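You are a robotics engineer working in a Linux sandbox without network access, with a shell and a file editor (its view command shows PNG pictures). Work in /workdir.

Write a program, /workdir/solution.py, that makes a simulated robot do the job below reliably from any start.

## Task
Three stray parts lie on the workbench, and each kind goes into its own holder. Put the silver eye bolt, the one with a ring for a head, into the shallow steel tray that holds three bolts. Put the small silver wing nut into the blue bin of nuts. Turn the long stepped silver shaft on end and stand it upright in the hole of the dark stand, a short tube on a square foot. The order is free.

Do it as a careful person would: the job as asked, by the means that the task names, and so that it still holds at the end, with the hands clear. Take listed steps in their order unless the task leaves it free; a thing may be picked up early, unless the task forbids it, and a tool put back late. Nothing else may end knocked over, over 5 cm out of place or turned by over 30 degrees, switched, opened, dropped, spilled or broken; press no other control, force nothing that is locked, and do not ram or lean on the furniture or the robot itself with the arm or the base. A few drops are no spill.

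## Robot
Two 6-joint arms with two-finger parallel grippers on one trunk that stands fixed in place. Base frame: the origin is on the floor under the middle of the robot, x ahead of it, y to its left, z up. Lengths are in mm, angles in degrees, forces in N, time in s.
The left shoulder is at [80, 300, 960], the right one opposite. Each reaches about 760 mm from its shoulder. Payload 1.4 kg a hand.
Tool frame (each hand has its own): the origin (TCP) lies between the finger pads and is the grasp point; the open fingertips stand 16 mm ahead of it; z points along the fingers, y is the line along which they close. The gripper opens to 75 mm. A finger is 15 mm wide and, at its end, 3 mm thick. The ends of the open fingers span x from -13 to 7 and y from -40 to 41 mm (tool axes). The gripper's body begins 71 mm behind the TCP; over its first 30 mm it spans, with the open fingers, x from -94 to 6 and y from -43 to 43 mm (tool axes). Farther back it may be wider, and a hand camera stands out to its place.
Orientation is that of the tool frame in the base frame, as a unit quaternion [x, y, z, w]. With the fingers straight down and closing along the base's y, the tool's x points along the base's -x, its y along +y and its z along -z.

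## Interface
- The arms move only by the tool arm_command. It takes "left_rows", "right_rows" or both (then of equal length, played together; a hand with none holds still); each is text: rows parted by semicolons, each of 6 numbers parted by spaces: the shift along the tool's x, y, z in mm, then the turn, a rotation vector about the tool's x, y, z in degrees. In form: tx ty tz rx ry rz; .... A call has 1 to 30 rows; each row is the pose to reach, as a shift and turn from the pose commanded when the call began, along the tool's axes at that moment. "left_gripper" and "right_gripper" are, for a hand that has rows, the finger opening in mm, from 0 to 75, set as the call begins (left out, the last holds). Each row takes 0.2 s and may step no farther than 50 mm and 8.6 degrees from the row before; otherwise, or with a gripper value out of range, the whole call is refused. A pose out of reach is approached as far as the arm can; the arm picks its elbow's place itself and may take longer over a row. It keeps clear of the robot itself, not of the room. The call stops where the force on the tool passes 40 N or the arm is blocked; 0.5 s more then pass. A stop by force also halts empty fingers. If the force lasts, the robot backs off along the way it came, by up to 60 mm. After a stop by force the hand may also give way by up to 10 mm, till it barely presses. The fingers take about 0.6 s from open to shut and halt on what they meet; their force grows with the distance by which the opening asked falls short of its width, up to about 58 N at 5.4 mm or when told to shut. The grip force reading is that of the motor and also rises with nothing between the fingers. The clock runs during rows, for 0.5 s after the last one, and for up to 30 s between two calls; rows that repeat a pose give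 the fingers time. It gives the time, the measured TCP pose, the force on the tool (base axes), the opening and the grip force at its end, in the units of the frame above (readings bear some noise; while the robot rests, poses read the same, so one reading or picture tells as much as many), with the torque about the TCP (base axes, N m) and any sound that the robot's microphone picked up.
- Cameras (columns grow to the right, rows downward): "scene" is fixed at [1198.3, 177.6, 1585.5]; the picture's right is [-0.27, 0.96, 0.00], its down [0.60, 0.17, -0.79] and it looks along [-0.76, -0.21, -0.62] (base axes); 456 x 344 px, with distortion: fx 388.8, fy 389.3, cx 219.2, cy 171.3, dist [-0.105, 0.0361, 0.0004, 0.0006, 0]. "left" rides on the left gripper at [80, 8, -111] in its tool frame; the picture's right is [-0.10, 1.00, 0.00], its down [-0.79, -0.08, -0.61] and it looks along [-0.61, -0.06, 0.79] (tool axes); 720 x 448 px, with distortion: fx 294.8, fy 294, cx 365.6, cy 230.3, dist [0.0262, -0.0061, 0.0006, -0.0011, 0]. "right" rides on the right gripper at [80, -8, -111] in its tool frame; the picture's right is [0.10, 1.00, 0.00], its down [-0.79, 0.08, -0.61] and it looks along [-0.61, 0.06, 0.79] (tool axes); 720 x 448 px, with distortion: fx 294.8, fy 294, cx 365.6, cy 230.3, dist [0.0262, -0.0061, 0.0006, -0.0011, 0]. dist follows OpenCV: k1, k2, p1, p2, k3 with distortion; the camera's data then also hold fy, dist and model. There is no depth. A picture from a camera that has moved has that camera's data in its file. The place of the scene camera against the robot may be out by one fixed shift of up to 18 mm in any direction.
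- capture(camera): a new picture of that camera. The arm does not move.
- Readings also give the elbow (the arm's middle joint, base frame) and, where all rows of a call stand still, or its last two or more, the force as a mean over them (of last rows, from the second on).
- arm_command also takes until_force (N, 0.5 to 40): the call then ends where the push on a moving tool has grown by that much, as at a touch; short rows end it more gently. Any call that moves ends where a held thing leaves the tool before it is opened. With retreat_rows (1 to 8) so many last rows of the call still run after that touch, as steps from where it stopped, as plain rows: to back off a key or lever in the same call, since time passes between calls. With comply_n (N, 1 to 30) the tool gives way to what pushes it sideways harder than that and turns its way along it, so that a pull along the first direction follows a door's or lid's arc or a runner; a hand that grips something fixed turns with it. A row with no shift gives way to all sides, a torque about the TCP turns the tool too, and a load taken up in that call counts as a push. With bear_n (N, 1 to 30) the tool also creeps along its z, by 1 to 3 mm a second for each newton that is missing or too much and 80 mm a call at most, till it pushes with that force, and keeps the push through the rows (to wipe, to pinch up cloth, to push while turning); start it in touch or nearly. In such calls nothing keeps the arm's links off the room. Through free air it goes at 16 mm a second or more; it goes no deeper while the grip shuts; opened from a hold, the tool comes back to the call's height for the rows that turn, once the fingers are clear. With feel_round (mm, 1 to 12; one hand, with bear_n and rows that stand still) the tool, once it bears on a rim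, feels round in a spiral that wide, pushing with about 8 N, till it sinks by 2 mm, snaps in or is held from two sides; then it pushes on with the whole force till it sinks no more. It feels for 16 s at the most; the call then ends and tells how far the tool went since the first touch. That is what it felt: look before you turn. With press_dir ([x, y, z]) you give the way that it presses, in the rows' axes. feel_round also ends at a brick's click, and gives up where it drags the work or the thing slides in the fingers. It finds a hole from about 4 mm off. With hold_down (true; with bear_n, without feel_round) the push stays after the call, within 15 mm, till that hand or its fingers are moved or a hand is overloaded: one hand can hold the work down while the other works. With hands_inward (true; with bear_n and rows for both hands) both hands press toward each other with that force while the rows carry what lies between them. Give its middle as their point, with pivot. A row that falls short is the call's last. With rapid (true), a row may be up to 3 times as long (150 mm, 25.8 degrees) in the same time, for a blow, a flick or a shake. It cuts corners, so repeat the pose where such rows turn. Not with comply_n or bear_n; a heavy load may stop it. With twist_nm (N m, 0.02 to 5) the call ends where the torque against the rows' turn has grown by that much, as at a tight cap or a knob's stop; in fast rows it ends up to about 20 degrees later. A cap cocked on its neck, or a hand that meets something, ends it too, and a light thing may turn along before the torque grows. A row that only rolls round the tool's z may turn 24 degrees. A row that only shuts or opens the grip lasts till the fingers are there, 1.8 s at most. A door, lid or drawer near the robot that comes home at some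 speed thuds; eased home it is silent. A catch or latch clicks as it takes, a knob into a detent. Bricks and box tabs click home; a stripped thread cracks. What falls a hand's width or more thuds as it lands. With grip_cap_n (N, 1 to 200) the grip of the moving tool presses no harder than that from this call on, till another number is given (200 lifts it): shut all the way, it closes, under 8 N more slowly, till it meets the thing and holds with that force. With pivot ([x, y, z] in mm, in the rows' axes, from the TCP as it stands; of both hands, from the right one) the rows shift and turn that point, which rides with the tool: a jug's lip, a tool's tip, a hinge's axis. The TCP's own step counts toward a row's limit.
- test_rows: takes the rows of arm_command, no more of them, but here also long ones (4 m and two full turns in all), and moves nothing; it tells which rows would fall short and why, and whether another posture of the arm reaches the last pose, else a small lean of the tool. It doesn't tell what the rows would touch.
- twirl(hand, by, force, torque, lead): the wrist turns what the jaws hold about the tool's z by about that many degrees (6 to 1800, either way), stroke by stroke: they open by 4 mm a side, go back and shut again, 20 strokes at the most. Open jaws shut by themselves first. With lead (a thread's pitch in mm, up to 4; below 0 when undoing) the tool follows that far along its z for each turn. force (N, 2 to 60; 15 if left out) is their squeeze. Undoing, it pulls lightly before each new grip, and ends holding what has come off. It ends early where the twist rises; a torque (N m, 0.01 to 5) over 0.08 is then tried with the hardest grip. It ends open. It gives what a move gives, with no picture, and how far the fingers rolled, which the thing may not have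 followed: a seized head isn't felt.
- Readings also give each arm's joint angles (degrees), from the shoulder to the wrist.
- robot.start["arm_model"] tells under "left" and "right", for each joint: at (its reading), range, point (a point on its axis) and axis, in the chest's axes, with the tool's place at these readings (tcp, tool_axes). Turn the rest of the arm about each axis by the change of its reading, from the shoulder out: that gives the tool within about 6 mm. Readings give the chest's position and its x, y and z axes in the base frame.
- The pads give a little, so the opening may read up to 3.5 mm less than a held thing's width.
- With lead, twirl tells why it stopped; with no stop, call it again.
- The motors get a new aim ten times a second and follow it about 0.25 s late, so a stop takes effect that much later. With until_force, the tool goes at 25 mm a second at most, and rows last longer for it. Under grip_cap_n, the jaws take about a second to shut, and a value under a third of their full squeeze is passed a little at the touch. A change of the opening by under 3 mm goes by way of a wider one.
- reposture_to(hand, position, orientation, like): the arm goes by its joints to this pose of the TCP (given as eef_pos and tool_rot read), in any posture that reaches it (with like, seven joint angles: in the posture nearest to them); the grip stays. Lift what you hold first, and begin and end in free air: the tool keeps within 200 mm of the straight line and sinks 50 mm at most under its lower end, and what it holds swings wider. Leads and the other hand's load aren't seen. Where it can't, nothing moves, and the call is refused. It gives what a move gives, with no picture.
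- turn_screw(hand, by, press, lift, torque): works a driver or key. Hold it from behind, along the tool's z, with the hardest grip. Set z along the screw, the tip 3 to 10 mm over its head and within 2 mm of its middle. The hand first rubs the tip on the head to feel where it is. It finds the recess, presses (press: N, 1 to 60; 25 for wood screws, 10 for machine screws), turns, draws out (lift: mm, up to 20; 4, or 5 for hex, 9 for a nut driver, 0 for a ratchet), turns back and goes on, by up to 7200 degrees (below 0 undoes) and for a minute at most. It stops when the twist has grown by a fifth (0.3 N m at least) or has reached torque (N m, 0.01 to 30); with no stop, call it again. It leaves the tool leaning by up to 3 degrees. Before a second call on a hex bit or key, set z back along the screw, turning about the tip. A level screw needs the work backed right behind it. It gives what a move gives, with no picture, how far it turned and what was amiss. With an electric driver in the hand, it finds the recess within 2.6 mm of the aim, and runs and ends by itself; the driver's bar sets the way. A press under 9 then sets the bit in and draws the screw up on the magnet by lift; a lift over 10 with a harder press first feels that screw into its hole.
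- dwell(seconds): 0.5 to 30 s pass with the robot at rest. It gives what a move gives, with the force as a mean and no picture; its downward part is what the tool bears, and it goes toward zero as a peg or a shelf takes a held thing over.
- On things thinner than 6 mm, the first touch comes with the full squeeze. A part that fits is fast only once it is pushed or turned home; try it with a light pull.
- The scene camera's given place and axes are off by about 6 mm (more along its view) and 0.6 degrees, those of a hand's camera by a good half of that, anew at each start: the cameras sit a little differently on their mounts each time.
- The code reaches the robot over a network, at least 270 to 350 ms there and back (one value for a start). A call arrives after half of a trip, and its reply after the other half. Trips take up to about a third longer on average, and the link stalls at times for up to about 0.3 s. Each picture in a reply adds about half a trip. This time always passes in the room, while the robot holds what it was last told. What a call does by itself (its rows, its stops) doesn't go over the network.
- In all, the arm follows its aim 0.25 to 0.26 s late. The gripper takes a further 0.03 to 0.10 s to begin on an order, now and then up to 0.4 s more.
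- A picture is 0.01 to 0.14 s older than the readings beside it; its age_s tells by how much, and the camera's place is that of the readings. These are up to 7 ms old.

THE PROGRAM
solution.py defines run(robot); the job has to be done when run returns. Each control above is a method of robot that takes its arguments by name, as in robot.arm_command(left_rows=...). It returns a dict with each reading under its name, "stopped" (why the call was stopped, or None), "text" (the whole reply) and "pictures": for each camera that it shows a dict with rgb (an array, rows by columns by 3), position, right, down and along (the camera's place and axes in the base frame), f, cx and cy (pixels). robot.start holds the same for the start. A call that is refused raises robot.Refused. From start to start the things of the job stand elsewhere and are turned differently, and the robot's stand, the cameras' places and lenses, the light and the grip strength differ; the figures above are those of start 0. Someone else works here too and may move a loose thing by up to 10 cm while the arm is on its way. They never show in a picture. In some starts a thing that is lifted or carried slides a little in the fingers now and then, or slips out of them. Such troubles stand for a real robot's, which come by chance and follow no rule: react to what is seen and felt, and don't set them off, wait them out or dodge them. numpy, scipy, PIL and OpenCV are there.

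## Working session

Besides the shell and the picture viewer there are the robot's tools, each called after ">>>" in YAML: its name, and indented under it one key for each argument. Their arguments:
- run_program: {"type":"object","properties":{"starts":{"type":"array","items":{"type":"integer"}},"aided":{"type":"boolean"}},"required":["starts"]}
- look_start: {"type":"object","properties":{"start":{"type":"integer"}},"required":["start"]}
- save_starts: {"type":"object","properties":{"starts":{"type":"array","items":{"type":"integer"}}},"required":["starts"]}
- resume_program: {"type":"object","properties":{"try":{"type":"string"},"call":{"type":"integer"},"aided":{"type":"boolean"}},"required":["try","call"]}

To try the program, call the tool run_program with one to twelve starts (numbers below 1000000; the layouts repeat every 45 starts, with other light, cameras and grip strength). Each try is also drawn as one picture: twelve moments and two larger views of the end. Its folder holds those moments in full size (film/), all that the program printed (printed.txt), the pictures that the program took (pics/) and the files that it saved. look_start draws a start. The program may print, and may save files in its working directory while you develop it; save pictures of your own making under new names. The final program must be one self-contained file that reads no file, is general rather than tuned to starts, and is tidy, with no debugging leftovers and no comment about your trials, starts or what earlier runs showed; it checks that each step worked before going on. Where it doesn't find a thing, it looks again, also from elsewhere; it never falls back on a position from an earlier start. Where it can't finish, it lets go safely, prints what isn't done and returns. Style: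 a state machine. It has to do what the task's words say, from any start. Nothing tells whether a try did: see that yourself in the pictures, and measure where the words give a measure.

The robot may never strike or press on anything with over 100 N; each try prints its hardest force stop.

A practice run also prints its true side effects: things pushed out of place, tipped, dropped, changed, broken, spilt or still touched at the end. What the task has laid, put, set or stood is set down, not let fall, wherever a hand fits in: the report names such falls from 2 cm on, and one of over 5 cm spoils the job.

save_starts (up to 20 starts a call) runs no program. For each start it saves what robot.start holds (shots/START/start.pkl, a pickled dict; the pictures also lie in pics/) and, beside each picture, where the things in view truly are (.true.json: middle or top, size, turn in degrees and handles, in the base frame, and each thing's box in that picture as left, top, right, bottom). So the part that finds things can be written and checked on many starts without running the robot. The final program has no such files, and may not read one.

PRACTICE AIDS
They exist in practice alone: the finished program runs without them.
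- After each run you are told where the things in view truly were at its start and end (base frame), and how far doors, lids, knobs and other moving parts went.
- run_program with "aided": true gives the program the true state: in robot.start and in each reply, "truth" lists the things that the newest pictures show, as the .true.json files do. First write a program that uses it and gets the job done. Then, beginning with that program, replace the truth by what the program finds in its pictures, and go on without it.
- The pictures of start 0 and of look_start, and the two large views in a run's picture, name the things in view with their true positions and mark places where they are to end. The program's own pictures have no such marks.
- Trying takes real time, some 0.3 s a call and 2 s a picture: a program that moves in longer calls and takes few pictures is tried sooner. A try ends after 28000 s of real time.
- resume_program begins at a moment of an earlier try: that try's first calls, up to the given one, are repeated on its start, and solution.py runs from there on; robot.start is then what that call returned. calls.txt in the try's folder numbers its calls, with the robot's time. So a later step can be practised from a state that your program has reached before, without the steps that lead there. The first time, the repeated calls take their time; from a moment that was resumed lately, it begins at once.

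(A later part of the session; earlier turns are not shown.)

View /tmp/m.png

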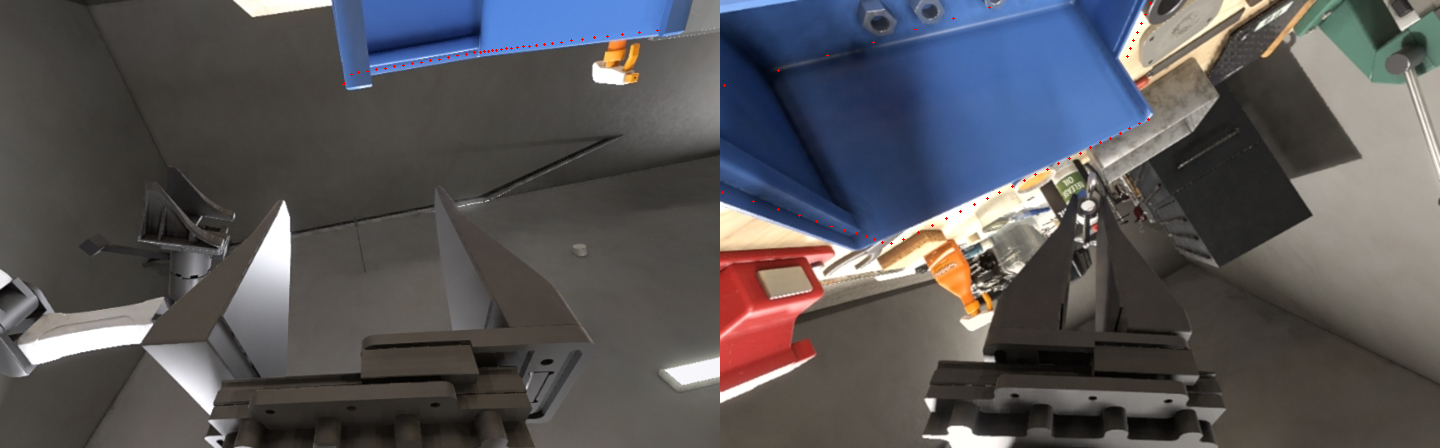

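```bash
cd /workdir && wc -l src/*.py && cat src/70_job.py
```

```text
   21 src/00_head.py
   87 src/10_geometry.py
  129 src/20_arm.py
  149 src/25_shapes.py
  250 src/30_views.py
  252 src/40_things.py
  302 src/50_plan.py
  142 src/60_motion.py
   86 src/65_world.py
  561 src/70_job.py
 1979 total
# ---------------------------------------------------------------- the job

SURVEY = ((440, 300, 32, 0), (440, 130, 34, 0), (540, 140, 42, -70), (560, 260, 42, 80))
PARKED = (380, 330, 25, 0)
MOST_PLANS, MOST_FAULTS, MOST_STOPS = 9, 5, 15
DRAW, DRAW_TURN = 33, 19
HANGING_MATCH = 0.16


@dataclass(eq=False)
class Move:
    """One use of a hand: its grip on a thing, then the place in the holder or the shift over the bench."""
    choice: np.ndarray
    cost: float
    hand: Hand
    pinch: Pinch
    name: str
    to_holder: bool = False


class Job:
    """The state machine: each state is a method that returns the next state.

    A part goes through plan, approach, grasp and lift, and then through carry, lay and check_box
    or through raise_shaft, sight, align, insert, stand and check_stand. Where that is out of
    reach, drag or set_aside first bring the part or its bin to a better place.
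    """

    def __init__(self, robot):
        self.hands = [Hand(robot, side) for side in SIDES]
        self.world = World(robot, self.hands)
        self.waiting, self.undone, self.drawn = ["eye bolt", "wing nut", "shaft"], [], set()
        self.part = self.holder = self.move = self.hand = None
        self.source = self.target = self.place = self.spot = self.way = None
        self.plans = self.faults = self.stops = 0
        self.sights, self.stations = [], []
        self.after_stop = self.survey

    def run(self):
        state = self.rise
        while state is not None:
            log("STATE", state.__name__, self.part)
            try:
                state = state()
            except Stopped as reason:
                print(f"A move was stopped: {reason}")
                self.stops += 1
                state = self.recover if self.stops < MOST_STOPS else self.abandon if self.stops < 2 * MOST_STOPS else None
        self.undone += [f"the {part} is not in the {HOLDERS[part]}: the arms kept being stopped"
                        for part in [self.part, *self.waiting] if part]
        print("Not done: " + "; ".join(self.undone) if self.undone else "All three parts are in their holders.")

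    # ------------------------------------------------------------ moving and looking

    def partner(self, hand):
        return self.hands[hand is self.hands[0]]

    def planner(self, hand, without=None, moved=None):
        return Planner(hand.arm, self.world.obstacles(without, moved), self.partner(hand).balls)

    def post(self, hand, x, y, tilt, roll):
        """A pose high over the bench, given for the left hand and mirrored for the right."""
        mirror = 1 if hand.side == "left" else -1
        place = np.array([x, y * mirror, BENCH + 220])
        heading = np.degrees(np.arctan2(*(place - hand.arm.base)[1::-1]))
        return Frame(place, attitude(heading, tilt) @ turn(2, roll * mirror))

    def travel(self, hand, tool, opening=None):
        path = self.planner(hand).route(hand.goal, hand.arm.true_joints(tool), max(hand.width, opening or 0), hand.held)
        hand.trim = np.zeros(6)
        hand.follow(path, 20 if hand.held else 35, opening)

    def park(self, hand):
        tool = self.post(hand, *PARKED)
        if length(hand.tool.origin - tool.origin) > 40:
            self.travel(hand, tool, None if hand.held else OPEN)

    def back_off(self, hand, height=70):
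        hand.move(self.planner(hand).way_out(hand.tool, hand.width, hand.held, height)[1:])

    def descend(self, hand, way):
        """Goes down a way in stages, settles over its end and touches down; gives by how much it stays too high."""
        rise = way.origin[1, 2] - way.origin[0, 2]
        near = way[0].nudged(way[0].change_to(way[1]) * 12 / rise) if rise > 12 else way[2]
        hand.move(way[-2:3:-1])
        hand.correct()
        hand.move(way[3:1:-1])
        hand.correct()
        hand.move(near, 10)
        hand.settle()
        log("near", hand.miss())
        for push in (2, 7, 12):
            hand.move(raised(way[0], -push), 5)
            high = hand.tool.origin[2] - way.origin[0, 2]
            log("touch", push, high, hand.miss())
            if high < 1.5:
                break
        return high

    def release(self, opening):
        """Eases the grip first, so that the fingers flick nothing away."""
        self.hand.fingers(self.hand.width + 4)
        self.hand.held = None
        self.hand.fingers(opening)

    def holds(self):
        return self.hand.held is not None and self.move.pinch.widths[0] < self.hand.width < self.move.pinch.widths[1]

    def peek(self, points, distance, slope, earlier=()):
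        """A new view of some points, by whichever free hand gets the best one."""
        options = [(*self.planner(hand).viewpoint(points, distance, slope, earlier), hand)
                   for hand in self.hands if hand.held is None]
        tool, cost, hand = min(options, key=lambda option: option[1] + length(option[0].origin - option[2].tool.origin) / 400)
        log("peek", hand.side, tool.origin, cost)
        if cost > HOPELESS:
            return self.world.look()
        self.travel(hand, tool, OPEN)
        return self.world.look(hand)

    def tour(self):
        """Pictures of the whole bench from the free hands and the scene camera."""
        views = []
        for hand in self.hands:
            if hand.held is None:
                if self.world.things:
                    self.park(self.partner(hand))
                for place in SURVEY:
                    self.travel(hand, self.post(hand, *place), OPEN)
                    views.append(self.world.look(hand))
                self.park(hand)
        return views + [self.world.look()]

    def relocate(self, name, around, views=()):
        """Finds a thing that is not where it was, first nearby and then all over the bench; True if it is found."""
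        views = [*views, self.world.look()]
        self.world.things.pop(name, None)
        ring = np.r_[around[:2], BENCH + 5] + level_ring(0, 0, 60)[::6]
        for attempt in range(3):
            views.append(self.peek(ring, 280, 60, views))
            if attempt and self.world.search(name, views, around):
                return True
        return self.world.search(name, self.tour())

    # ------------------------------------------------------------ choosing a move

    def direct_move(self):
        part, holder = self.world.things[self.part], self.world.things[self.holder]
        moves = [Move(*self.planner(hand, self.part).job(part, holder), hand, PINCHES[self.part], self.part, True)
                 for hand in self.hands]
        return min(moves, key=lambda move: move.cost)

    def shift_move(self, direct):
        """A move that brings the part to where a hand can take it to its holder, if that beats the direct move."""
        part, holder = self.world.things[self.part], self.world.things[self.holder]
        planners = {hand: self.planner(hand, self.part) for hand in self.hands}
        ideals = {planner: planner.ideals(part, holder) for planner in planners.values()}
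        taker = min(ideals, key=lambda planner: min(cost for grip, cost in ideals[planner])
                    + length(part.centre - planner.arm.base) * (1 + part.shape.weight) / 400)
        moves = [Move(*planners[hand].shift(part, pinch, taker, ideals[taker], self.world.bench), hand, pinch, self.part)
                 for hand in self.hands for pinch in SHIFT_PINCHES[self.part]]
        move = min(moves, key=lambda move: move.cost)
        log("shift", move.hand.side, move.choice, move.cost)
        if move.cost > HOPELESS:
            return direct
        afterwards = taker.job(Thing(part.shape, slide(part.pose, move.choice[REST])), holder)[1]
        return move if move.cost + afterwards + 1 < direct.cost else direct

    def draw_move(self):
        """A move that draws the holder a little nearer, where no hand can reach down into it; or None."""
        part, box = self.world.things[self.part], self.world.things[self.holder]
        pinch = PINCHES[self.part]
        held = grip_poses(part, pinch, np.array(pinch.ideals[0], float))[1]

        def laying(hand, shift):
            there = Thing(box.shape, slide(box.pose, shift))
            return self.planner(hand, self.part, there).place(held, there)[1]

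        now, hand = min(((laying(hand, np.zeros(3)), hand) for hand in self.hands), key=lambda pair: pair[0])
        if now < 5:
            return None
        toward = (hand.arm.base - box.centre) * (1, 1, 0)
        moves = []
        for shift in toward * DRAW / length(toward) + np.outer((-DRAW_TURN, 0, DRAW_TURN), UP):
            choice, cost, pinch = min(((*self.planner(hand, self.holder).draw(box, pinch, shift), pinch)
                                       for pinch in SHIFT_PINCHES[self.holder]), key=lambda option: option[1])
            moves.append(Move(choice, laying(hand, shift) + cost / 2 + abs(shift[2]) / 20, hand, pinch, self.holder))
        move = min(moves, key=lambda move: move.cost)
        log("draw", now, move.choice, move.cost)
        return move if move.cost + 2 < now else None

    # ------------------------------------------------------------ states: survey and plan

    def rise(self):
        for hand in self.hands:
            hand.move(Frame(hand.tool.origin + (-40, 0, 110), hand.tool.axes @ turn(1, -6)), 35)
        return self.survey

    def survey(self):
        views = self.tour()
        for name in SHAPES:
            if not self.world.search(name, views):
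                self.relocate(name, np.array([620.0, 0.0]))
        for name in self.world.inside:
            if name in self.world.things:
                self.world.list_contents(name)
        self.world.bench = Bench(views, self.world.things.values())
        return self.choose

    def choose(self):
        self.part, self.plans = self.waiting.pop(0) if self.waiting else None, 0
        self.holder = HOLDERS.get(self.part)
        return self.plan if self.part else self.finish

    def give_up(self, reason):
        self.undone.append(f"the {self.part} is not in the {self.holder}: {reason}")
        return self.choose

    def plan(self):
        """Checks that the holders stand where they did, and chooses the next move."""
        self.after_stop = self.plan
        self.plans += 1
        if self.plans > MOST_PLANS:
            return self.give_up("too many tries failed")
        view = self.world.look()
        for name in HOLDERS.values():
            if name in self.world.things and self.world.confirm(name, view) is False:
                self.relocate(name, self.world.things[name].centre)
        for name in (self.part, self.holder):
            if name not in self.world.things:
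                return self.give_up(f"the {name} was not found")
        move = self.draw_move() if self.holder in SHIFT_PINCHES and self.holder not in self.drawn else None
        self.drawn.add(self.holder)
        if move is None:
            move = self.direct_move()
            log("direct", move.hand.side, move.choice, move.cost)
            if move.cost > SOUND:
                move = self.shift_move(move)
        if move.cost > HOPELESS:
            return self.give_up("no hand can get at it")
        self.move, self.hand, self.faults = move, move.hand, 0
        return self.approach

    # ------------------------------------------------------------ states: taking and shifting

    def way_to_grip(self):
        move = self.move
        tool, held = grip_poses(self.world.things[move.name], move.pinch, move.choice[GRIP])[:2]
        return self.planner(self.hand, move.name).way_out(tool, move.pinch.opening, None, 60), held

    def approach(self):
        """Hovers over the thing and makes sure that it still lies there."""
        name = self.move.name
        self.park(self.partner(self.hand))
        self.travel(self.hand, self.way_to_grip()[0][-1], OPEN)
        view = self.world.look(self.hand)
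        if self.world.confirm(name, view) is False:
            self.relocate(name, self.world.things[name].centre, [view])
            return self.plan
        return self.grasp

    def grasp(self):
        hand, move = self.hand, self.move
        self.way, held = self.way_to_grip()
        self.source, self.spot = self.world.things[move.name].pose, self.world.things[move.name].centre
        self.after_stop = self.look_for
        hand.follow([hand.arm.true_joints(self.way[-1])], opening=move.pinch.opening)
        if self.descend(hand, self.way) < 5:
            hand.fingers(0)
            hand.held = held
            log("width", hand.width)
            if self.holds():
                del self.world.things[move.name]
                self.place = move.choice[REST] if move.to_holder else None
                self.target = None if move.to_holder else slide(self.source, move.choice[REST])
                return self.drag if held.shape in (SHAFT, BIN) and not move.to_holder else self.lift
            self.release(move.pinch.opening)
        hand.move(self.way)
        return self.look_for

    def drag(self):
        """Slides the shaft or the bin over the bench to its better place."""
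        hand = self.hand
        hand.bear(hand.held.shape.weight / 3)
        hand.move(self.target @ hand.held.pose.inverse(), 5)
        for _ in range(6):
            log("drag", hand.miss())
            if length(hand.miss()[:2]) < 3:
                break
            hand.correct(0.7, (1, 1, 0, 0, 0, 0.5))
            hand.follow([hand.goal], 5)
        return self.let_lie

    def lift(self):
        hand = self.hand
        if hand.held.shape.weight:
            hand.bear(hand.held.shape.weight)
        hand.move(self.way[1:], 10)
        if not self.holds():
            return self.recover
        return self.set_aside if not self.move.to_holder else self.raise_shaft if self.holder == "stand" else self.carry

    def set_aside(self):
        hand = self.hand
        way = self.planner(hand).way_out(self.target @ hand.held.pose.inverse(), self.move.pinch.opening, hand.held, 60)
        self.travel(hand, way[-1])
        if not self.holds():
            return self.recover
        self.descend(hand, way)
        if hand.weight:
            hand.bear(0.0)
        return self.let_lie

    def put_back(self):
        self.park(self.partner(self.hand))
        self.target = self.source
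        return self.set_aside

    def let_lie(self):
        """Lets go of a thing that rests on the bench and looks where it lies."""
        hand, name = self.hand, self.move.name
        thing = hand.held.at(hand.tool)
        thing.pose = on_bench(*thing.centre[:2], thing.pose.yaw) @ Frame(np.multiply(thing.shape.centre, (-1, -1, 0)))
        self.spot, hand.weight = thing.centre, 0.0
        hand.relax()
        self.release(self.move.pinch.opening)
        self.back_off(hand)
        self.world.things[name] = thing
        views = [self.world.look(hand)]
        views.append(self.peek(thing.balls[0][::4], 170 + thing.shape.reach, 60, views))
        self.world.things[name] = fit(thing, views, self.world.others(name))
        log("lies", self.world.things[name])
        if self.world.things[name].match < thing.shape.least_match:
            self.relocate(name, self.spot, views)
        return self.plan

    # ------------------------------------------------------------ states: into the tray or the bin

    def way_to_box(self):
        hand, box = self.hand, self.world.things[self.holder]
        planner = self.planner(hand)
        self.place, cost = planner.place(hand.held, box, self.place)
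        if cost > SOUND:
            self.place, cost = min((self.place, cost), planner.place(hand.held, box), key=lambda place: place[1])
        log("place", self.place, cost)
        tool = planner.placing(hand.held, box, self.place[None])[0][0]
        top = box.balls[0][:, 2].max() + 35
        return planner.way_out(tool, self.move.pinch.loose, hand.held, max(top - lowest_tip(tool, 0), 45)), cost

    def carry(self):
        """Brings the part over its box and makes sure of both."""
        hand = self.hand
        way, cost = self.way_to_box()
        if cost > HOPELESS:
            return self.put_back
        self.travel(hand, way[-1])
        view = self.world.look(hand)
        if not self.holds():
            return self.recover
        if self.world.confirm(self.holder, view) is False:
            self.park(hand)
            self.place = None
            found = self.relocate(self.holder, self.world.things[self.holder].centre, [view])
            return self.again(self.carry) if found else self.put_back
        return self.lay

    def lay(self):
        hand, box = self.hand, self.world.things[self.holder]
        way = self.way_to_box()[0]
        hand.move(way[-1])
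        high = self.descend(hand, way)
        part = hand.held.at(hand.tool)
        drop = part.centre[2] - part.shape.centre[2] - BENCH - box.shape.floor[2]
        log("drop", drop)
        if drop > 46 or (high > 9 and drop > 18 + 12 * self.faults):
            hand.move(way[1:])
            self.world.inside[self.holder].append(Thing(HEX_NUT, box.pose.inverse() @ Frame(part.centre - drop * UP)))
            self.place = None
            return self.again(self.carry)
        self.spot, self.after_stop = part.centre, self.check_box
        self.release(self.move.pinch.loose)
        hand.move(way[1:], 10)
        return self.check_box

    def check_box(self):
        """Looks into the box for the part, from one side after another."""
        box, views = self.world.things[self.holder], []
        local = box.pose.inverse().place(self.spot[None])[0]
        spot = box.pose.place(np.r_[np.clip(local[:2], 25 - box.shape.floor[:2], box.shape.floor[:2] - 25), 10][None])[0]
        for radius in (15, 25, 40):
            views.append(self.peek(spot + level_ring(0, 0, radius)[::8], 170 + radius, 70, views))
            if self.world.lies_in(self.part, self.holder, views):
                return self.choose
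        return self.plan if self.relocate(self.part, spot, views) else self.give_up("it was not seen there")

    # ------------------------------------------------------------ states: into the stand

    def shaft_tool(self, height):
        """The tool's pose with the shaft upright at a height over the bottom of the hole."""
        return upright(self.world.things["stand"], self.place[0], height) @ self.hand.held.pose.inverse()

    def foot(self):
        """Where the held shaft's round end is, from the middle of the hole's bottom."""
        shaft = self.hand.held.at(self.hand.tool)
        return (shaft.pose @ SHAFT_FOOT).origin - self.world.things["stand"].pose.origin - HOLE_BOTTOM * UP

    def reaches_stand(self):
        self.place, cost = self.planner(self.hand).place(self.hand.held, self.world.things["stand"])
        log("stand", self.place, cost)
        return cost < 2 * SOUND

    def side_views(self, views):
        """These views and a new one of the scene camera, all anchored on the stand."""
        return [anchored(view, self.world.things["stand"]) for view in (*views, self.world.look())]

    def raise_shaft(self):
        """Turns the shaft on end over the stand."""
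        hand = self.hand
        if not self.reaches_stand():
            return self.put_back
        self.park(self.partner(hand))
        self.travel(hand, self.shaft_tool(HOLE_DEPTH + 35))
        hand.correct(share=np.ones(6))
        hand.move(self.shaft_tool(HOLE_DEPTH + 20))
        hand.settle(2, 3)
        self.sights = []
        return self.sight if self.holds() else self.recover

    def sight(self):
        """Looks from two sides with the other hand, to see the stand and how the shaft now hangs in the grip."""
        hand, stand = self.hand, self.world.things["stand"]
        self.stations = []
        for _ in range(2):
            self.sights.append(self.peek(stand.pose.origin + np.outer((52, 75, 100, 130), UP), 230, 25, self.sights[-3:]))
            self.stations.append(self.partner(hand).tool)
        views = self.sights[-2:]
        if not any([self.world.confirm("stand", view) for view in views]):
            return self.again(self.raise_shaft) if self.relocate("stand", stand.centre, views) else self.put_back
        views = self.side_views(views)
        seen = fit_upright(fit_held(hand.held, hand.tool, views[:2], (-16, 0, 16), np.arange(-40, 41, 10)), views)
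        log("hanging", seen.match, hand.held.at(hand.tool).pose.change_to(seen.pose))
        if seen.match < HANGING_MATCH:
            return self.again(self.sight)
        hand.held = seen.at(hand.tool.inverse())
        return self.align if self.reaches_stand() else self.put_back

    def align(self):
        """Brings the shaft in line with the hole, till the views from both sides show it there."""
        hand, helper = self.hand, self.partner(self.hand)
        for _ in range(4):
            hand.move(self.shaft_tool(HOLE_DEPTH + 8), 8)
            hand.settle(1.0, 5)
            views = []
            for station in sorted(self.stations, key=lambda station: length(station.origin - helper.tool.origin)):
                self.travel(helper, station)
                views.append(self.world.look(helper, calibrate=False))
            seen = fit_upright(hand.held.at(hand.tool), self.side_views(views))
            log("over", hand.miss(), seen.match, hand.held.at(hand.tool).pose.change_to(seen.pose))
            if seen.match < HANGING_MATCH:
                return self.again(self.sight)
            hand.held = seen.at(hand.tool.inverse())
            log("foot", self.foot())
            if length(self.foot()[:2]) < 1.2:
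                break
        return self.insert

    def insert(self):
        """Lets the shaft sink under a part of its own weight; if it stays on the rim, it is lifted again."""
        hand = self.hand
        self.park(self.partner(hand))
        hand.move(self.shaft_tool(HOLE_DEPTH - 4), 6)
        hand.bear(SHAFT.weight - 1.3)
        log("enter", self.foot())
        if self.foot()[2] > HOLE_DEPTH - 7:
            hand.tremble()
            log("tremble", self.foot())
        hand.weight = SHAFT.weight
        if self.foot()[2] < HOLE_DEPTH - 7:
            hand.move(self.shaft_tool(np.clip(self.place[1], 0, MOST_SLIDE) - 2), 6)
            log("down", self.foot())
            if self.foot()[2] < MOST_SLIDE + 6:
                return self.stand
        hand.move(self.shaft_tool(HOLE_DEPTH + 15), 8)
        hand.settle(2, 2)
        return self.again(self.align)

    def stand(self):
        """Lets go of the shaft in the hole, after resting it on the bottom where the hand can go that low."""
        hand = self.hand
        if self.place[1] < 5:
            hand.bear(0.0)
            hand.relax()
            log("borne", self.foot())
        self.world.things["shaft"] = Thing(SHAFT, upright(self.world.things["stand"], 0.0, 0.0))
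        self.after_stop, hand.held, hand.weight = self.check_stand, None, 0.0
        hand.fingers(OPEN)
        hand.relax()
        hand.move(hand.tool.shifted(hand.tool.axes[:, 2] * (-60, -60, 0) + 10 * UP), 12)
        return self.check_stand

    def check_stand(self):
        """Looks whether the shaft stands upright on the bottom of the hole."""
        guess, views = self.world.things["shaft"], []
        self.park(self.hand)
        for _ in range(3):
            views.append(self.peek(guess.balls[0][::4], 300, 30, views))
            seen = fit_upright(guess, self.side_views(views))
            off = (guess.pose @ SHAFT_FOOT).change_to(seen.pose @ SHAFT_FOOT)
            log("standing", seen.match, off)
            if seen.match > HANGING_MATCH and length(off[:3]) < 7 and length(off[3:]) < 6:
                return self.choose
        return self.plan if self.relocate("shaft", guess.centre, views) else self.give_up("it was not seen there")

    # ------------------------------------------------------------ states: troubles and the end

    def again(self, state):
        """Another try with the part in hand; after too many it is put back and gripped anew."""
        self.faults += 1
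        return state if self.faults <= MOST_FAULTS else self.put_back

    def recover(self):
        """Steadies the arms after a stop or a slip; what is still held is put back."""
        if self.hand is not None and self.hand.held is not None and not self.holds():
            self.spot, self.hand.held, self.hand.weight = self.hand.tool.origin, None, 0.0
        for hand in self.hands:
            hand.resume()
        if self.hand is not None and self.hand.held is not None:
            thing = self.hand.held.at(self.hand.tool)
            if thing.centre[2] - thing.shape.centre[2] < BENCH + 8:
                return self.let_lie
            self.back_off(self.hand, 50)
            return self.put_back
        for hand in self.hands:
            if hand.tool.origin[2] < BENCH + 150:
                hand.fingers(min(hand.width + 15, OPEN))
                self.back_off(hand)
        return self.after_stop

    def look_for(self):
        """Looks for the thing of the last move on the bench, and then for a part in its box."""
        name = self.move.name
        found = self.relocate(name, self.spot)
        return self.check_box if not found and name == self.part and self.holder in self.world.inside else self.plan

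    def abandon(self):
        """Lowers what is still held as far as it goes and lets go of it."""
        for hand in self.hands:
            hand.resume()
            if hand.held is not None:
                if self.stops == MOST_STOPS:
                    hand.move(raised(hand.tool, BENCH - hand.held.at(hand.tool).balls[0][:, 2].min()), 8)
                hand.bear(0.0)
                self.release(OPEN)

    def finish(self):
        self.after_stop = self.finish
        for hand in self.hands:
            self.park(hand)


def run(robot):
    Job(robot).run()
```

```bash
cd /workdir && cat src/50_plan.py
```

```text
# ---------------------------------------------------------------- planning

@dataclass(eq=False)
class Pinch:
    """How a thing may be gripped across the x axis of a site on it, and which grips suit its job best.

    A choice of grip holds the place along that axis, heading, tilt, bank and how far the tool stays back.
    """
    opening: float
    widths: tuple
    along: tuple
    bite: float
    askew: float
    bank: float = 0.0
    back: float = 0.0
    ideals: tuple = ((8, 0, 28, 0, 0), (8, 180, 28, 0, 0))
    site: Frame = Frame()

    @property
    def ranges(self):
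        return [self.along, (-90, 270), (-35, 50), (-self.bank, self.bank), (0, self.back)]

    @property
    def loose(self):
        return self.widths[1] + 6


PINCHES = {
    "eye bolt": Pinch(40, (4, 10), (5, 16), 12, 30),
    "wing nut": Pinch(44, (7, 16), (0, 0), 9, 32),
    "shaft": Pinch(46, (23, 38), (-8, 3), 1, 2, 10, 7, (
        (2, 180, -8, 0, 0), (2, 180, -8, -3, 0), (-2, 180, -3, -2, 4), (-8, 180, 6, -2, 7)))}
SHIFT_PINCHES = {
    "eye bolt": [PINCHES["eye bolt"]],
    "wing nut": [PINCHES["wing nut"]],
    "shaft": [PINCHES["shaft"], Pinch(42, (21, 28), (58, 80), 2, 3, 15)],
    "bin": [Pinch(44, (1, 8), (-half, half), 6, 3, 3, site=Frame((x, y, 113), turn(2, yaw)))
            for x, y, yaw, half in ((0, 114, 0, 48), (72, 0, 90, 85), (-72, 0, 90, 85))]}
HOLDERS = {"eye bolt": "tray", "wing nut": "bin", "shaft": "stand"}
GRIP, REST = np.s_[..., :5], np.s_[..., 5:]
HOLE_BOTTOM, HOLE_DEPTH, MOST_SLIDE = 8.0, 40.0, 17.0
SOUND, HOPELESS = 8.0, 40.0


def attitude(heading, tilt, bank=0.0):
    """Axes of a tool that points down, tilted towards a heading and banked about it."""
    return turn(2, heading) @ turn(0, bank) @ turn(1, 180 - tilt)


def lowest_tip(tools, opening):
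    tips = np.array([(x, side * (opening / 2 + 2), 16) for x in (-8, 5.5) for side in (1, -1)])
    return tools.place(tips)[..., 2].min(-1)


def raised(frames, heights):
    return frames.shifted(np.multiply.outer(heights, UP))


def shortfall(value, wanted, unit):
    return (np.maximum(wanted - value, 0) / unit) ** 2


def upright(stand, heading, height):
    """Poses of the shaft with its round end at a height over the bottom of the stand's hole."""
    hole = Frame(stand.pose.origin, turn(2, heading) @ turn(1, 90))
    return raised(hole, HOLE_BOTTOM + height) @ SHAFT_FOOT.inverse()


def grip_poses(thing, pinch, choice):
    """Tool poses for choices of grip, the thing as it then lies in the tool, and the cost of each."""
    along, heading, tilt, bank, back = np.moveaxis(choice, -1, 0)
    along, bank, back = np.clip(along, *pinch.along), np.clip(bank, -pinch.bank, pinch.bank), np.clip(back, 0, pinch.back)
    straight = np.round(heading / 180) * 180
    middle = np.stack(np.broadcast_arrays(along, *thing.shape.centre[1:]), -1)
    tools = [thing.pose @ pinch.site @ Frame(middle, attitude(angle, tilt, bank)) @ Frame(np.multiply.outer(-pinch.bite - back, UP))
             for angle in (heading, straight)]
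    rise = np.maximum(thing.pose.origin[..., 2] - lowest_tip(tools[0], pinch.opening), 0)
    cost = ((heading - straight) / pinch.askew) ** 4 + (tilt / 42) ** 4 + (rise / 4) ** 2 + (bank / 15) ** 2 + (back / 8) ** 2
    return raised(tools[0], rise), Thing(thing.shape, raised(tools[1], rise).inverse() @ thing.pose), cost


class Planner:
    """Rates and chooses the poses and paths of one arm among the things and the other arm."""

    def __init__(self, arm, things, other_arm):
        self.arm, self.other_arm = arm, other_arm
        self.obstacles = [Thing(replace(thing.shape, solids=thing.shape.solids[1:]), thing.pose)
                          if thing.shape in CONTENTS else thing for thing in things]
        self.random = np.random.default_rng(0)

    def gaps(self, middles, radii):
        """Distances of balls from the nearest thing, as far as they are small."""
        low = middles[..., 2] - radii < BENCH + 240
        points = middles[low]
        nearest = np.full(len(points), 80.0)
        for thing in self.obstacles:
            near = np.flatnonzero(abs(points[:, 0] - thing.pose.origin[0]) < thing.shape.reach + 45)
            near = near[abs(points[near, 1] - thing.pose.origin[1]) < thing.shape.reach + 45]
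            nearest[near] = np.minimum(nearest[near], thing.distance(points[near]))
        gaps = np.full(low.shape, 80.0)
        gaps[low] = nearest
        return gaps - radii

    def strain(self, tools):
        return shortfall(self.arm.slack(self.arm.true_joints(tools)), 7, 2.2)

    def cost(self, tools, opening, loads=()):
        """Cost of working poses, with loads given as balls, for nearness to things and to the joints' limits."""
        cost = self.strain(tools)
        fair = cost < 12
        middles, radii = self.arm.balls(tools[fair], opening)
        gaps = [np.minimum(self.gaps(middles, radii), middles[..., 2] - BENCH - radii + 14 * (radii < 5))]
        gaps = np.concatenate(gaps + [self.gaps(places[fair], sizes) for places, sizes in loads], -1)
        crowding = shortfall(gaps, 11, 4) + 3 * np.maximum(3 - gaps, 0)
        cost[fair] += np.minimum((crowding ** 3).sum(-1) ** (1 / 3), 100)
        return cost + 100 * ~fair

    def clearance(self, tools, opening, held):
        """Least distance of the arm and its load from the things, the bench and the other arm."""
        middles, radii = self.arm.balls(tools, opening, held)
        gaps = np.minimum(self.gaps(middles, radii), middles[..., 2] - BENCH - radii).min(-1)
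        stout, (others, sizes) = (radii > 10) | (radii < 2), self.other_arm
        for other, size in zip(others[(sizes > 10) | (sizes < 2)], sizes[(sizes > 10) | (sizes < 2)]):
            gaps = np.minimum(gaps, (length(middles[..., stout, :] - other) - radii[stout]).min(-1) - size - 15)
        return gaps

    def scatter(self, ranges, count):
        low, high = np.array(ranges, float).T
        return self.random.uniform(low, high, (count, len(low))), (high - low) / 9

    def taking(self, part, pinch, choice):
        tools, held, cost = grip_poses(part, pinch, choice)
        tips = Arm.HAND[Arm.HAND[:, 3] < 3]
        widths = np.linspace(pinch.widths[0], pinch.opening, 3, endpoint=False)
        closing = [(tools.place(tips[:, :3] + np.outer(tips[:, 4], (0, width, 0))), tips[:, 3]) for width in widths]
        return tools, held, cost + self.cost(tools, pinch.opening, closing)

    def laying(self, held, box, choice):
        """Tool poses that lay a held part into a box, for choices of x, y, heading, tilt, bank and fall."""
        shape, opening = held.shape, PINCHES[held.shape.name].loose
        x, y = np.clip(choice[:, :2], 15 - box.shape.floor[:2], box.shape.floor[:2] - 15).T
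        heading, tilt, bank, fall = choice[:, 2:].T
        floor = box.pose.origin[2] + box.shape.floor[2]
        tools = Frame(box.pose.place(np.c_[x, y, x * 0]), attitude(heading, tilt, bank))
        tools = tools.shifted(tools.origin - held.at(tools).centre)
        middles, radii = held.at(tools).balls
        lowest = np.minimum(lowest_tip(tools, opening) + 2, (middles[..., 2] - radii).min(-1))
        tools = raised(tools, floor + np.maximum(fall, 0) - lowest)
        part = held.at(tools)
        drop = part.centre[:, 2] - floor - shape.centre[2]
        flat = Frame(part.centre - np.outer(drop, UP), turn(2, part.pose.yaw)) @ Frame(-np.array(shape.centre))
        cost = shortfall(-drop, 0, 14) + (bank / 45) ** 2
        return tools, cost + self.cost(tools, opening, [part.balls, Thing(shape, flat).balls])

    def standing(self, held, stand, choice):
        """Tool poses that stand the held shaft in its hole, for choices of heading and of how far it has to slide."""
        rest = np.clip(choice[:, 1], 0, MOST_SLIDE)
        tools = upright(stand, choice[:, 0], rest) @ held.pose.inverse()
        hover = raised(tools, HOLE_DEPTH + 10 - rest)
        return tools, self.cost(tools, PINCHES["shaft"].opening) + self.strain(hover) + rest / 8

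    def placing(self, held, holder, choice):
        """Tool poses that put a held part into its holder, and their cost."""
        return (self.standing if holder.shape is STAND else self.laying)(held, holder, choice)

    def place_choices(self, holder):
        if holder.shape is STAND:
            return self.scatter([(0, 360), (-10, MOST_SLIDE)], 3000)
        x, y = holder.shape.floor[:2] - 15
        return self.scatter([(-x, x), (-y, y), (-130, 130), (-25, 60), (-40, 40), (-20, 40)], 15000)

    def place(self, held, holder, near=None):
        """The best choice for putting a held part into its holder, anywhere or near a given one, and its cost."""
        tries, spread = self.place_choices(holder)
        if near is not None:
            tries, spread = near + self.random.standard_normal((300, len(near))) * spread / 6, spread / 4
        return evolve(lambda choice: self.placing(held, holder, choice)[1], tries, spread, 9, 20, 20)

    def grips(self, thing, pinch):
        """A hundred promising choices of grip, the best first, their spread and their least cost."""
        tries, spread = self.scatter(pinch.ranges, 4000)
        tries[:, 1] = np.round(tries[:, 1] / 180) * 180 + self.random.normal(0, pinch.askew, len(tries))
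        spread[1] = pinch.askew / 2
        costs = self.taking(thing, pinch, tries)[2]
        return tries[np.argsort(costs)[:100]], spread, costs.min()

    def ideals(self, part, holder):
        """The ideal grips on a part, each with the cost of putting the part so held into its holder."""
        pinch = PINCHES[part.shape.name]
        grips = np.array(pinch.ideals, float)
        return [(grip, self.place(grip_poses(part, pinch, grip)[1], holder)[1]) for grip in grips]

    def job(self, part, holder):
        """The best choices of grip and of place for bringing a part to its holder, and their cost."""
        pinch = PINCHES[part.shape.name]

        def whole(choice):
            held, cost = self.taking(part, pinch, choice[GRIP])[1:]
            torque = part.shape.weight * (choice[:, 0] - part.shape.centre[0])
            return cost + (torque / 60) ** 2 + self.placing(held, holder, choice[REST])[1]

        grips, grip_spread, least = self.grips(part, pinch)
        if least > HOPELESS:
            return None, np.inf
        places, spread = self.place_choices(holder)
        which = np.arange(len(places)) % len(grips)
        held, costs = self.taking(part, pinch, grips)[1:]
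        costs = costs[which] + self.placing(Thing(part.shape, held.pose[which]), holder, places)[1]
        tries = np.c_[grips[which], places][np.argsort(costs)[:40]]
        return evolve(whole, tries, np.r_[grip_spread, spread], 11, 30, 20)

    def shift(self, part, pinch, taker, ideals, bench):
        """The best choices of grip and of x, y and yaw for moving a part to where the taker grips it well."""
        dragged, final = part.shape is SHAFT, PINCHES[part.shape.name]
        least_rest = min(rest for grip, rest in ideals)
        ideals = [(grip, rest - least_rest) for grip, rest in ideals if rest < least_rest + 4]

        def whole(choice):
            held, cost = self.taking(part, pinch, choice[GRIP])[1:]
            there = Thing(part.shape, slide(part.pose, choice[REST]))
            cost += self.cost(there.pose @ held.pose.inverse(), pinch.opening, [there.balls])
            cost += np.min([taker.taking(there, final, np.tile(grip, (len(choice), 1)))[2] + rest for grip, rest in ideals], 0)
            middles, radii = there.balls
            margin = (bench.margin(middles) - radii).min(-1)
            cost += shortfall(margin, 25, 8) + shortfall(margin, 8, 0.5)
            for share in (0.25, 0.5, 0.75) if dragged else ():
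                passing = Thing(part.shape, slide(part.pose, choice[REST] * share))
                cost += shortfall(self.gaps(*passing.balls).min(-1), 0, 1)
            return cost + length(choice[REST] * (1, 1, 2)) / (40 if dragged else 200)

        grips, grip_spread, least = self.grips(part, pinch)
        if least > HOPELESS:
            return None, np.inf
        most = np.array((90, 120, 50) if dragged else (150, 220, 90))
        moves, spread = self.scatter(np.c_[-most, most], 2000)
        moves *= self.random.uniform(0.2, 1, (len(moves), 1))
        tries = np.c_[grips[np.arange(len(moves)) % len(grips)], moves]
        return evolve(whole, tries, np.r_[grip_spread, spread], 9, 15, 20)

    def draw(self, box, pinch, move):
        """The best choice of grip for sliding a box by x, y and yaw, and its cost."""
        there = Thing(box.shape, slide(box.pose, move))

        def whole(choice):
            tools, held, cost = self.taking(box, pinch, choice)
            middles, radii = self.arm.balls(tools, pinch.opening)
            cost += shortfall((box.distance(middles) - radii).min(-1), 10, 3)
            return cost + self.cost(there.pose @ held.pose.inverse(), pinch.opening)

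        choice, cost = evolve(whole, *self.grips(box, pinch)[:2], 8)
        return np.r_[choice, move], cost + shortfall(self.gaps(*there.balls).min(), 5, 2)

    def way_out(self, tool, opening, held, height):
        """Tool poses from a working pose up by a height, along the roomiest of several ways."""
        back, lean = table((0, 0.4, 0.8), (0, 0.06, 0.12, 0.2))
        steps = np.linspace(0, height, 9)[:, None, None]
        outward = (tool.origin - self.arm.base) * (1, 1, 0)
        way = UP + np.outer(back, tool.axes[:, 2] * (1, 1, 0)) / min(tool.axes[2, 2], -0.5)
        swing = steps * np.outer(lean, np.cross(outward / length(outward), UP))
        tools = Frame(tool.origin + steps * way, spin(swing.reshape(-1, 3)).reshape(9, -1, 3, 3) @ tool.axes)
        cost = self.cost(tools, opening, [] if held is None else [held.at(tools).balls]).mean(0) + lean + 0.2 * abs(back - 0.4)
        return tools[:, cost.argmin()]

    def route(self, start, end, opening, held):
        """Corners of a path between two joint vectors, lifted at the shoulder as far as is needed."""
        lifts = np.stack(table(*[(0, 4, 9, 15, 22, 30)] * 2), -1)
        corners = np.tile([start, start, end, end], (len(lifts), 1, 1))
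        corners[:, 1:3, 1] -= lifts
        q = np.concatenate([np.linspace(corners[:, i], corners[:, i + 1], count)[1:] for i, count in enumerate((4, 20, 4))])
        gaps = self.clearance(self.arm.true_tool(q), opening, held)[:-1]
        cost = shortfall(gaps, 35, 8).mean(0) + shortfall(gaps.min(0), 15, 3) + lifts.sum(-1) / 20
        return corners[cost.argmin(), 1:]

    def viewpoint(self, points, distance, slope, earlier):
        """A tool pose whose camera sees the points from about that far and steep, unlike earlier views; its cost."""
        middle = points.mean(0)

        def cameras(choice):
            bearing, steep, far, roll, up, side = choice.T
            sight = turn(2, bearing) @ turn(1, 90 + steep)
            aside = turn(2, roll) @ turn(0, -np.clip(up, 12, 26)) @ turn(1, np.clip(side, -25, 25))
            return Frame(middle - sight[..., 2] * far[:, None], sight @ aside)

        def cost(choice):
            camera = cameras(choice)
            tools = camera @ self.arm.seat().inverse()
            cost = self.strain(tools) + ((choice[:, 1] - slope) / 25) ** 2 + ((choice[:, 2] - distance) / 80) ** 2
            sight = (camera.origin - middle) / abs(choice[:, 2:3])
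            for view in earlier:
                cost += 5 * np.exp(4 * (sight @ (view.camera.origin - middle) / length(view.camera.origin - middle) - 1))
            fair = np.argsort(cost)[:400]
            eyes = camera.origin[fair, None]
            hidden = np.any([thing.hides(points + 0 * eyes, eyes) for thing in self.obstacles], 0).mean(-1)
            others, sizes = self.other_arm
            beside = length(np.cross(others - middle, sight[fair, None])) - sizes
            hidden += np.any((beside < 10) & (sight[fair] @ (others - middle).T > 45), -1)
            cost[fair] += 15 * hidden + shortfall(self.clearance(tools[fair], OPEN, None), 35, 6) - 1000
            return cost + 1000

        tries, spread = self.scatter([(-130, 130), (10, 88), (distance - 50, distance + 150), (-180, 180), (12, 26), (-25, 25)], 8000)
        choice, least = evolve(cost, tries, spread / 2, 4, 8, 20)
        return cameras(choice[None])[0] @ self.arm.seat().inverse(), least
```

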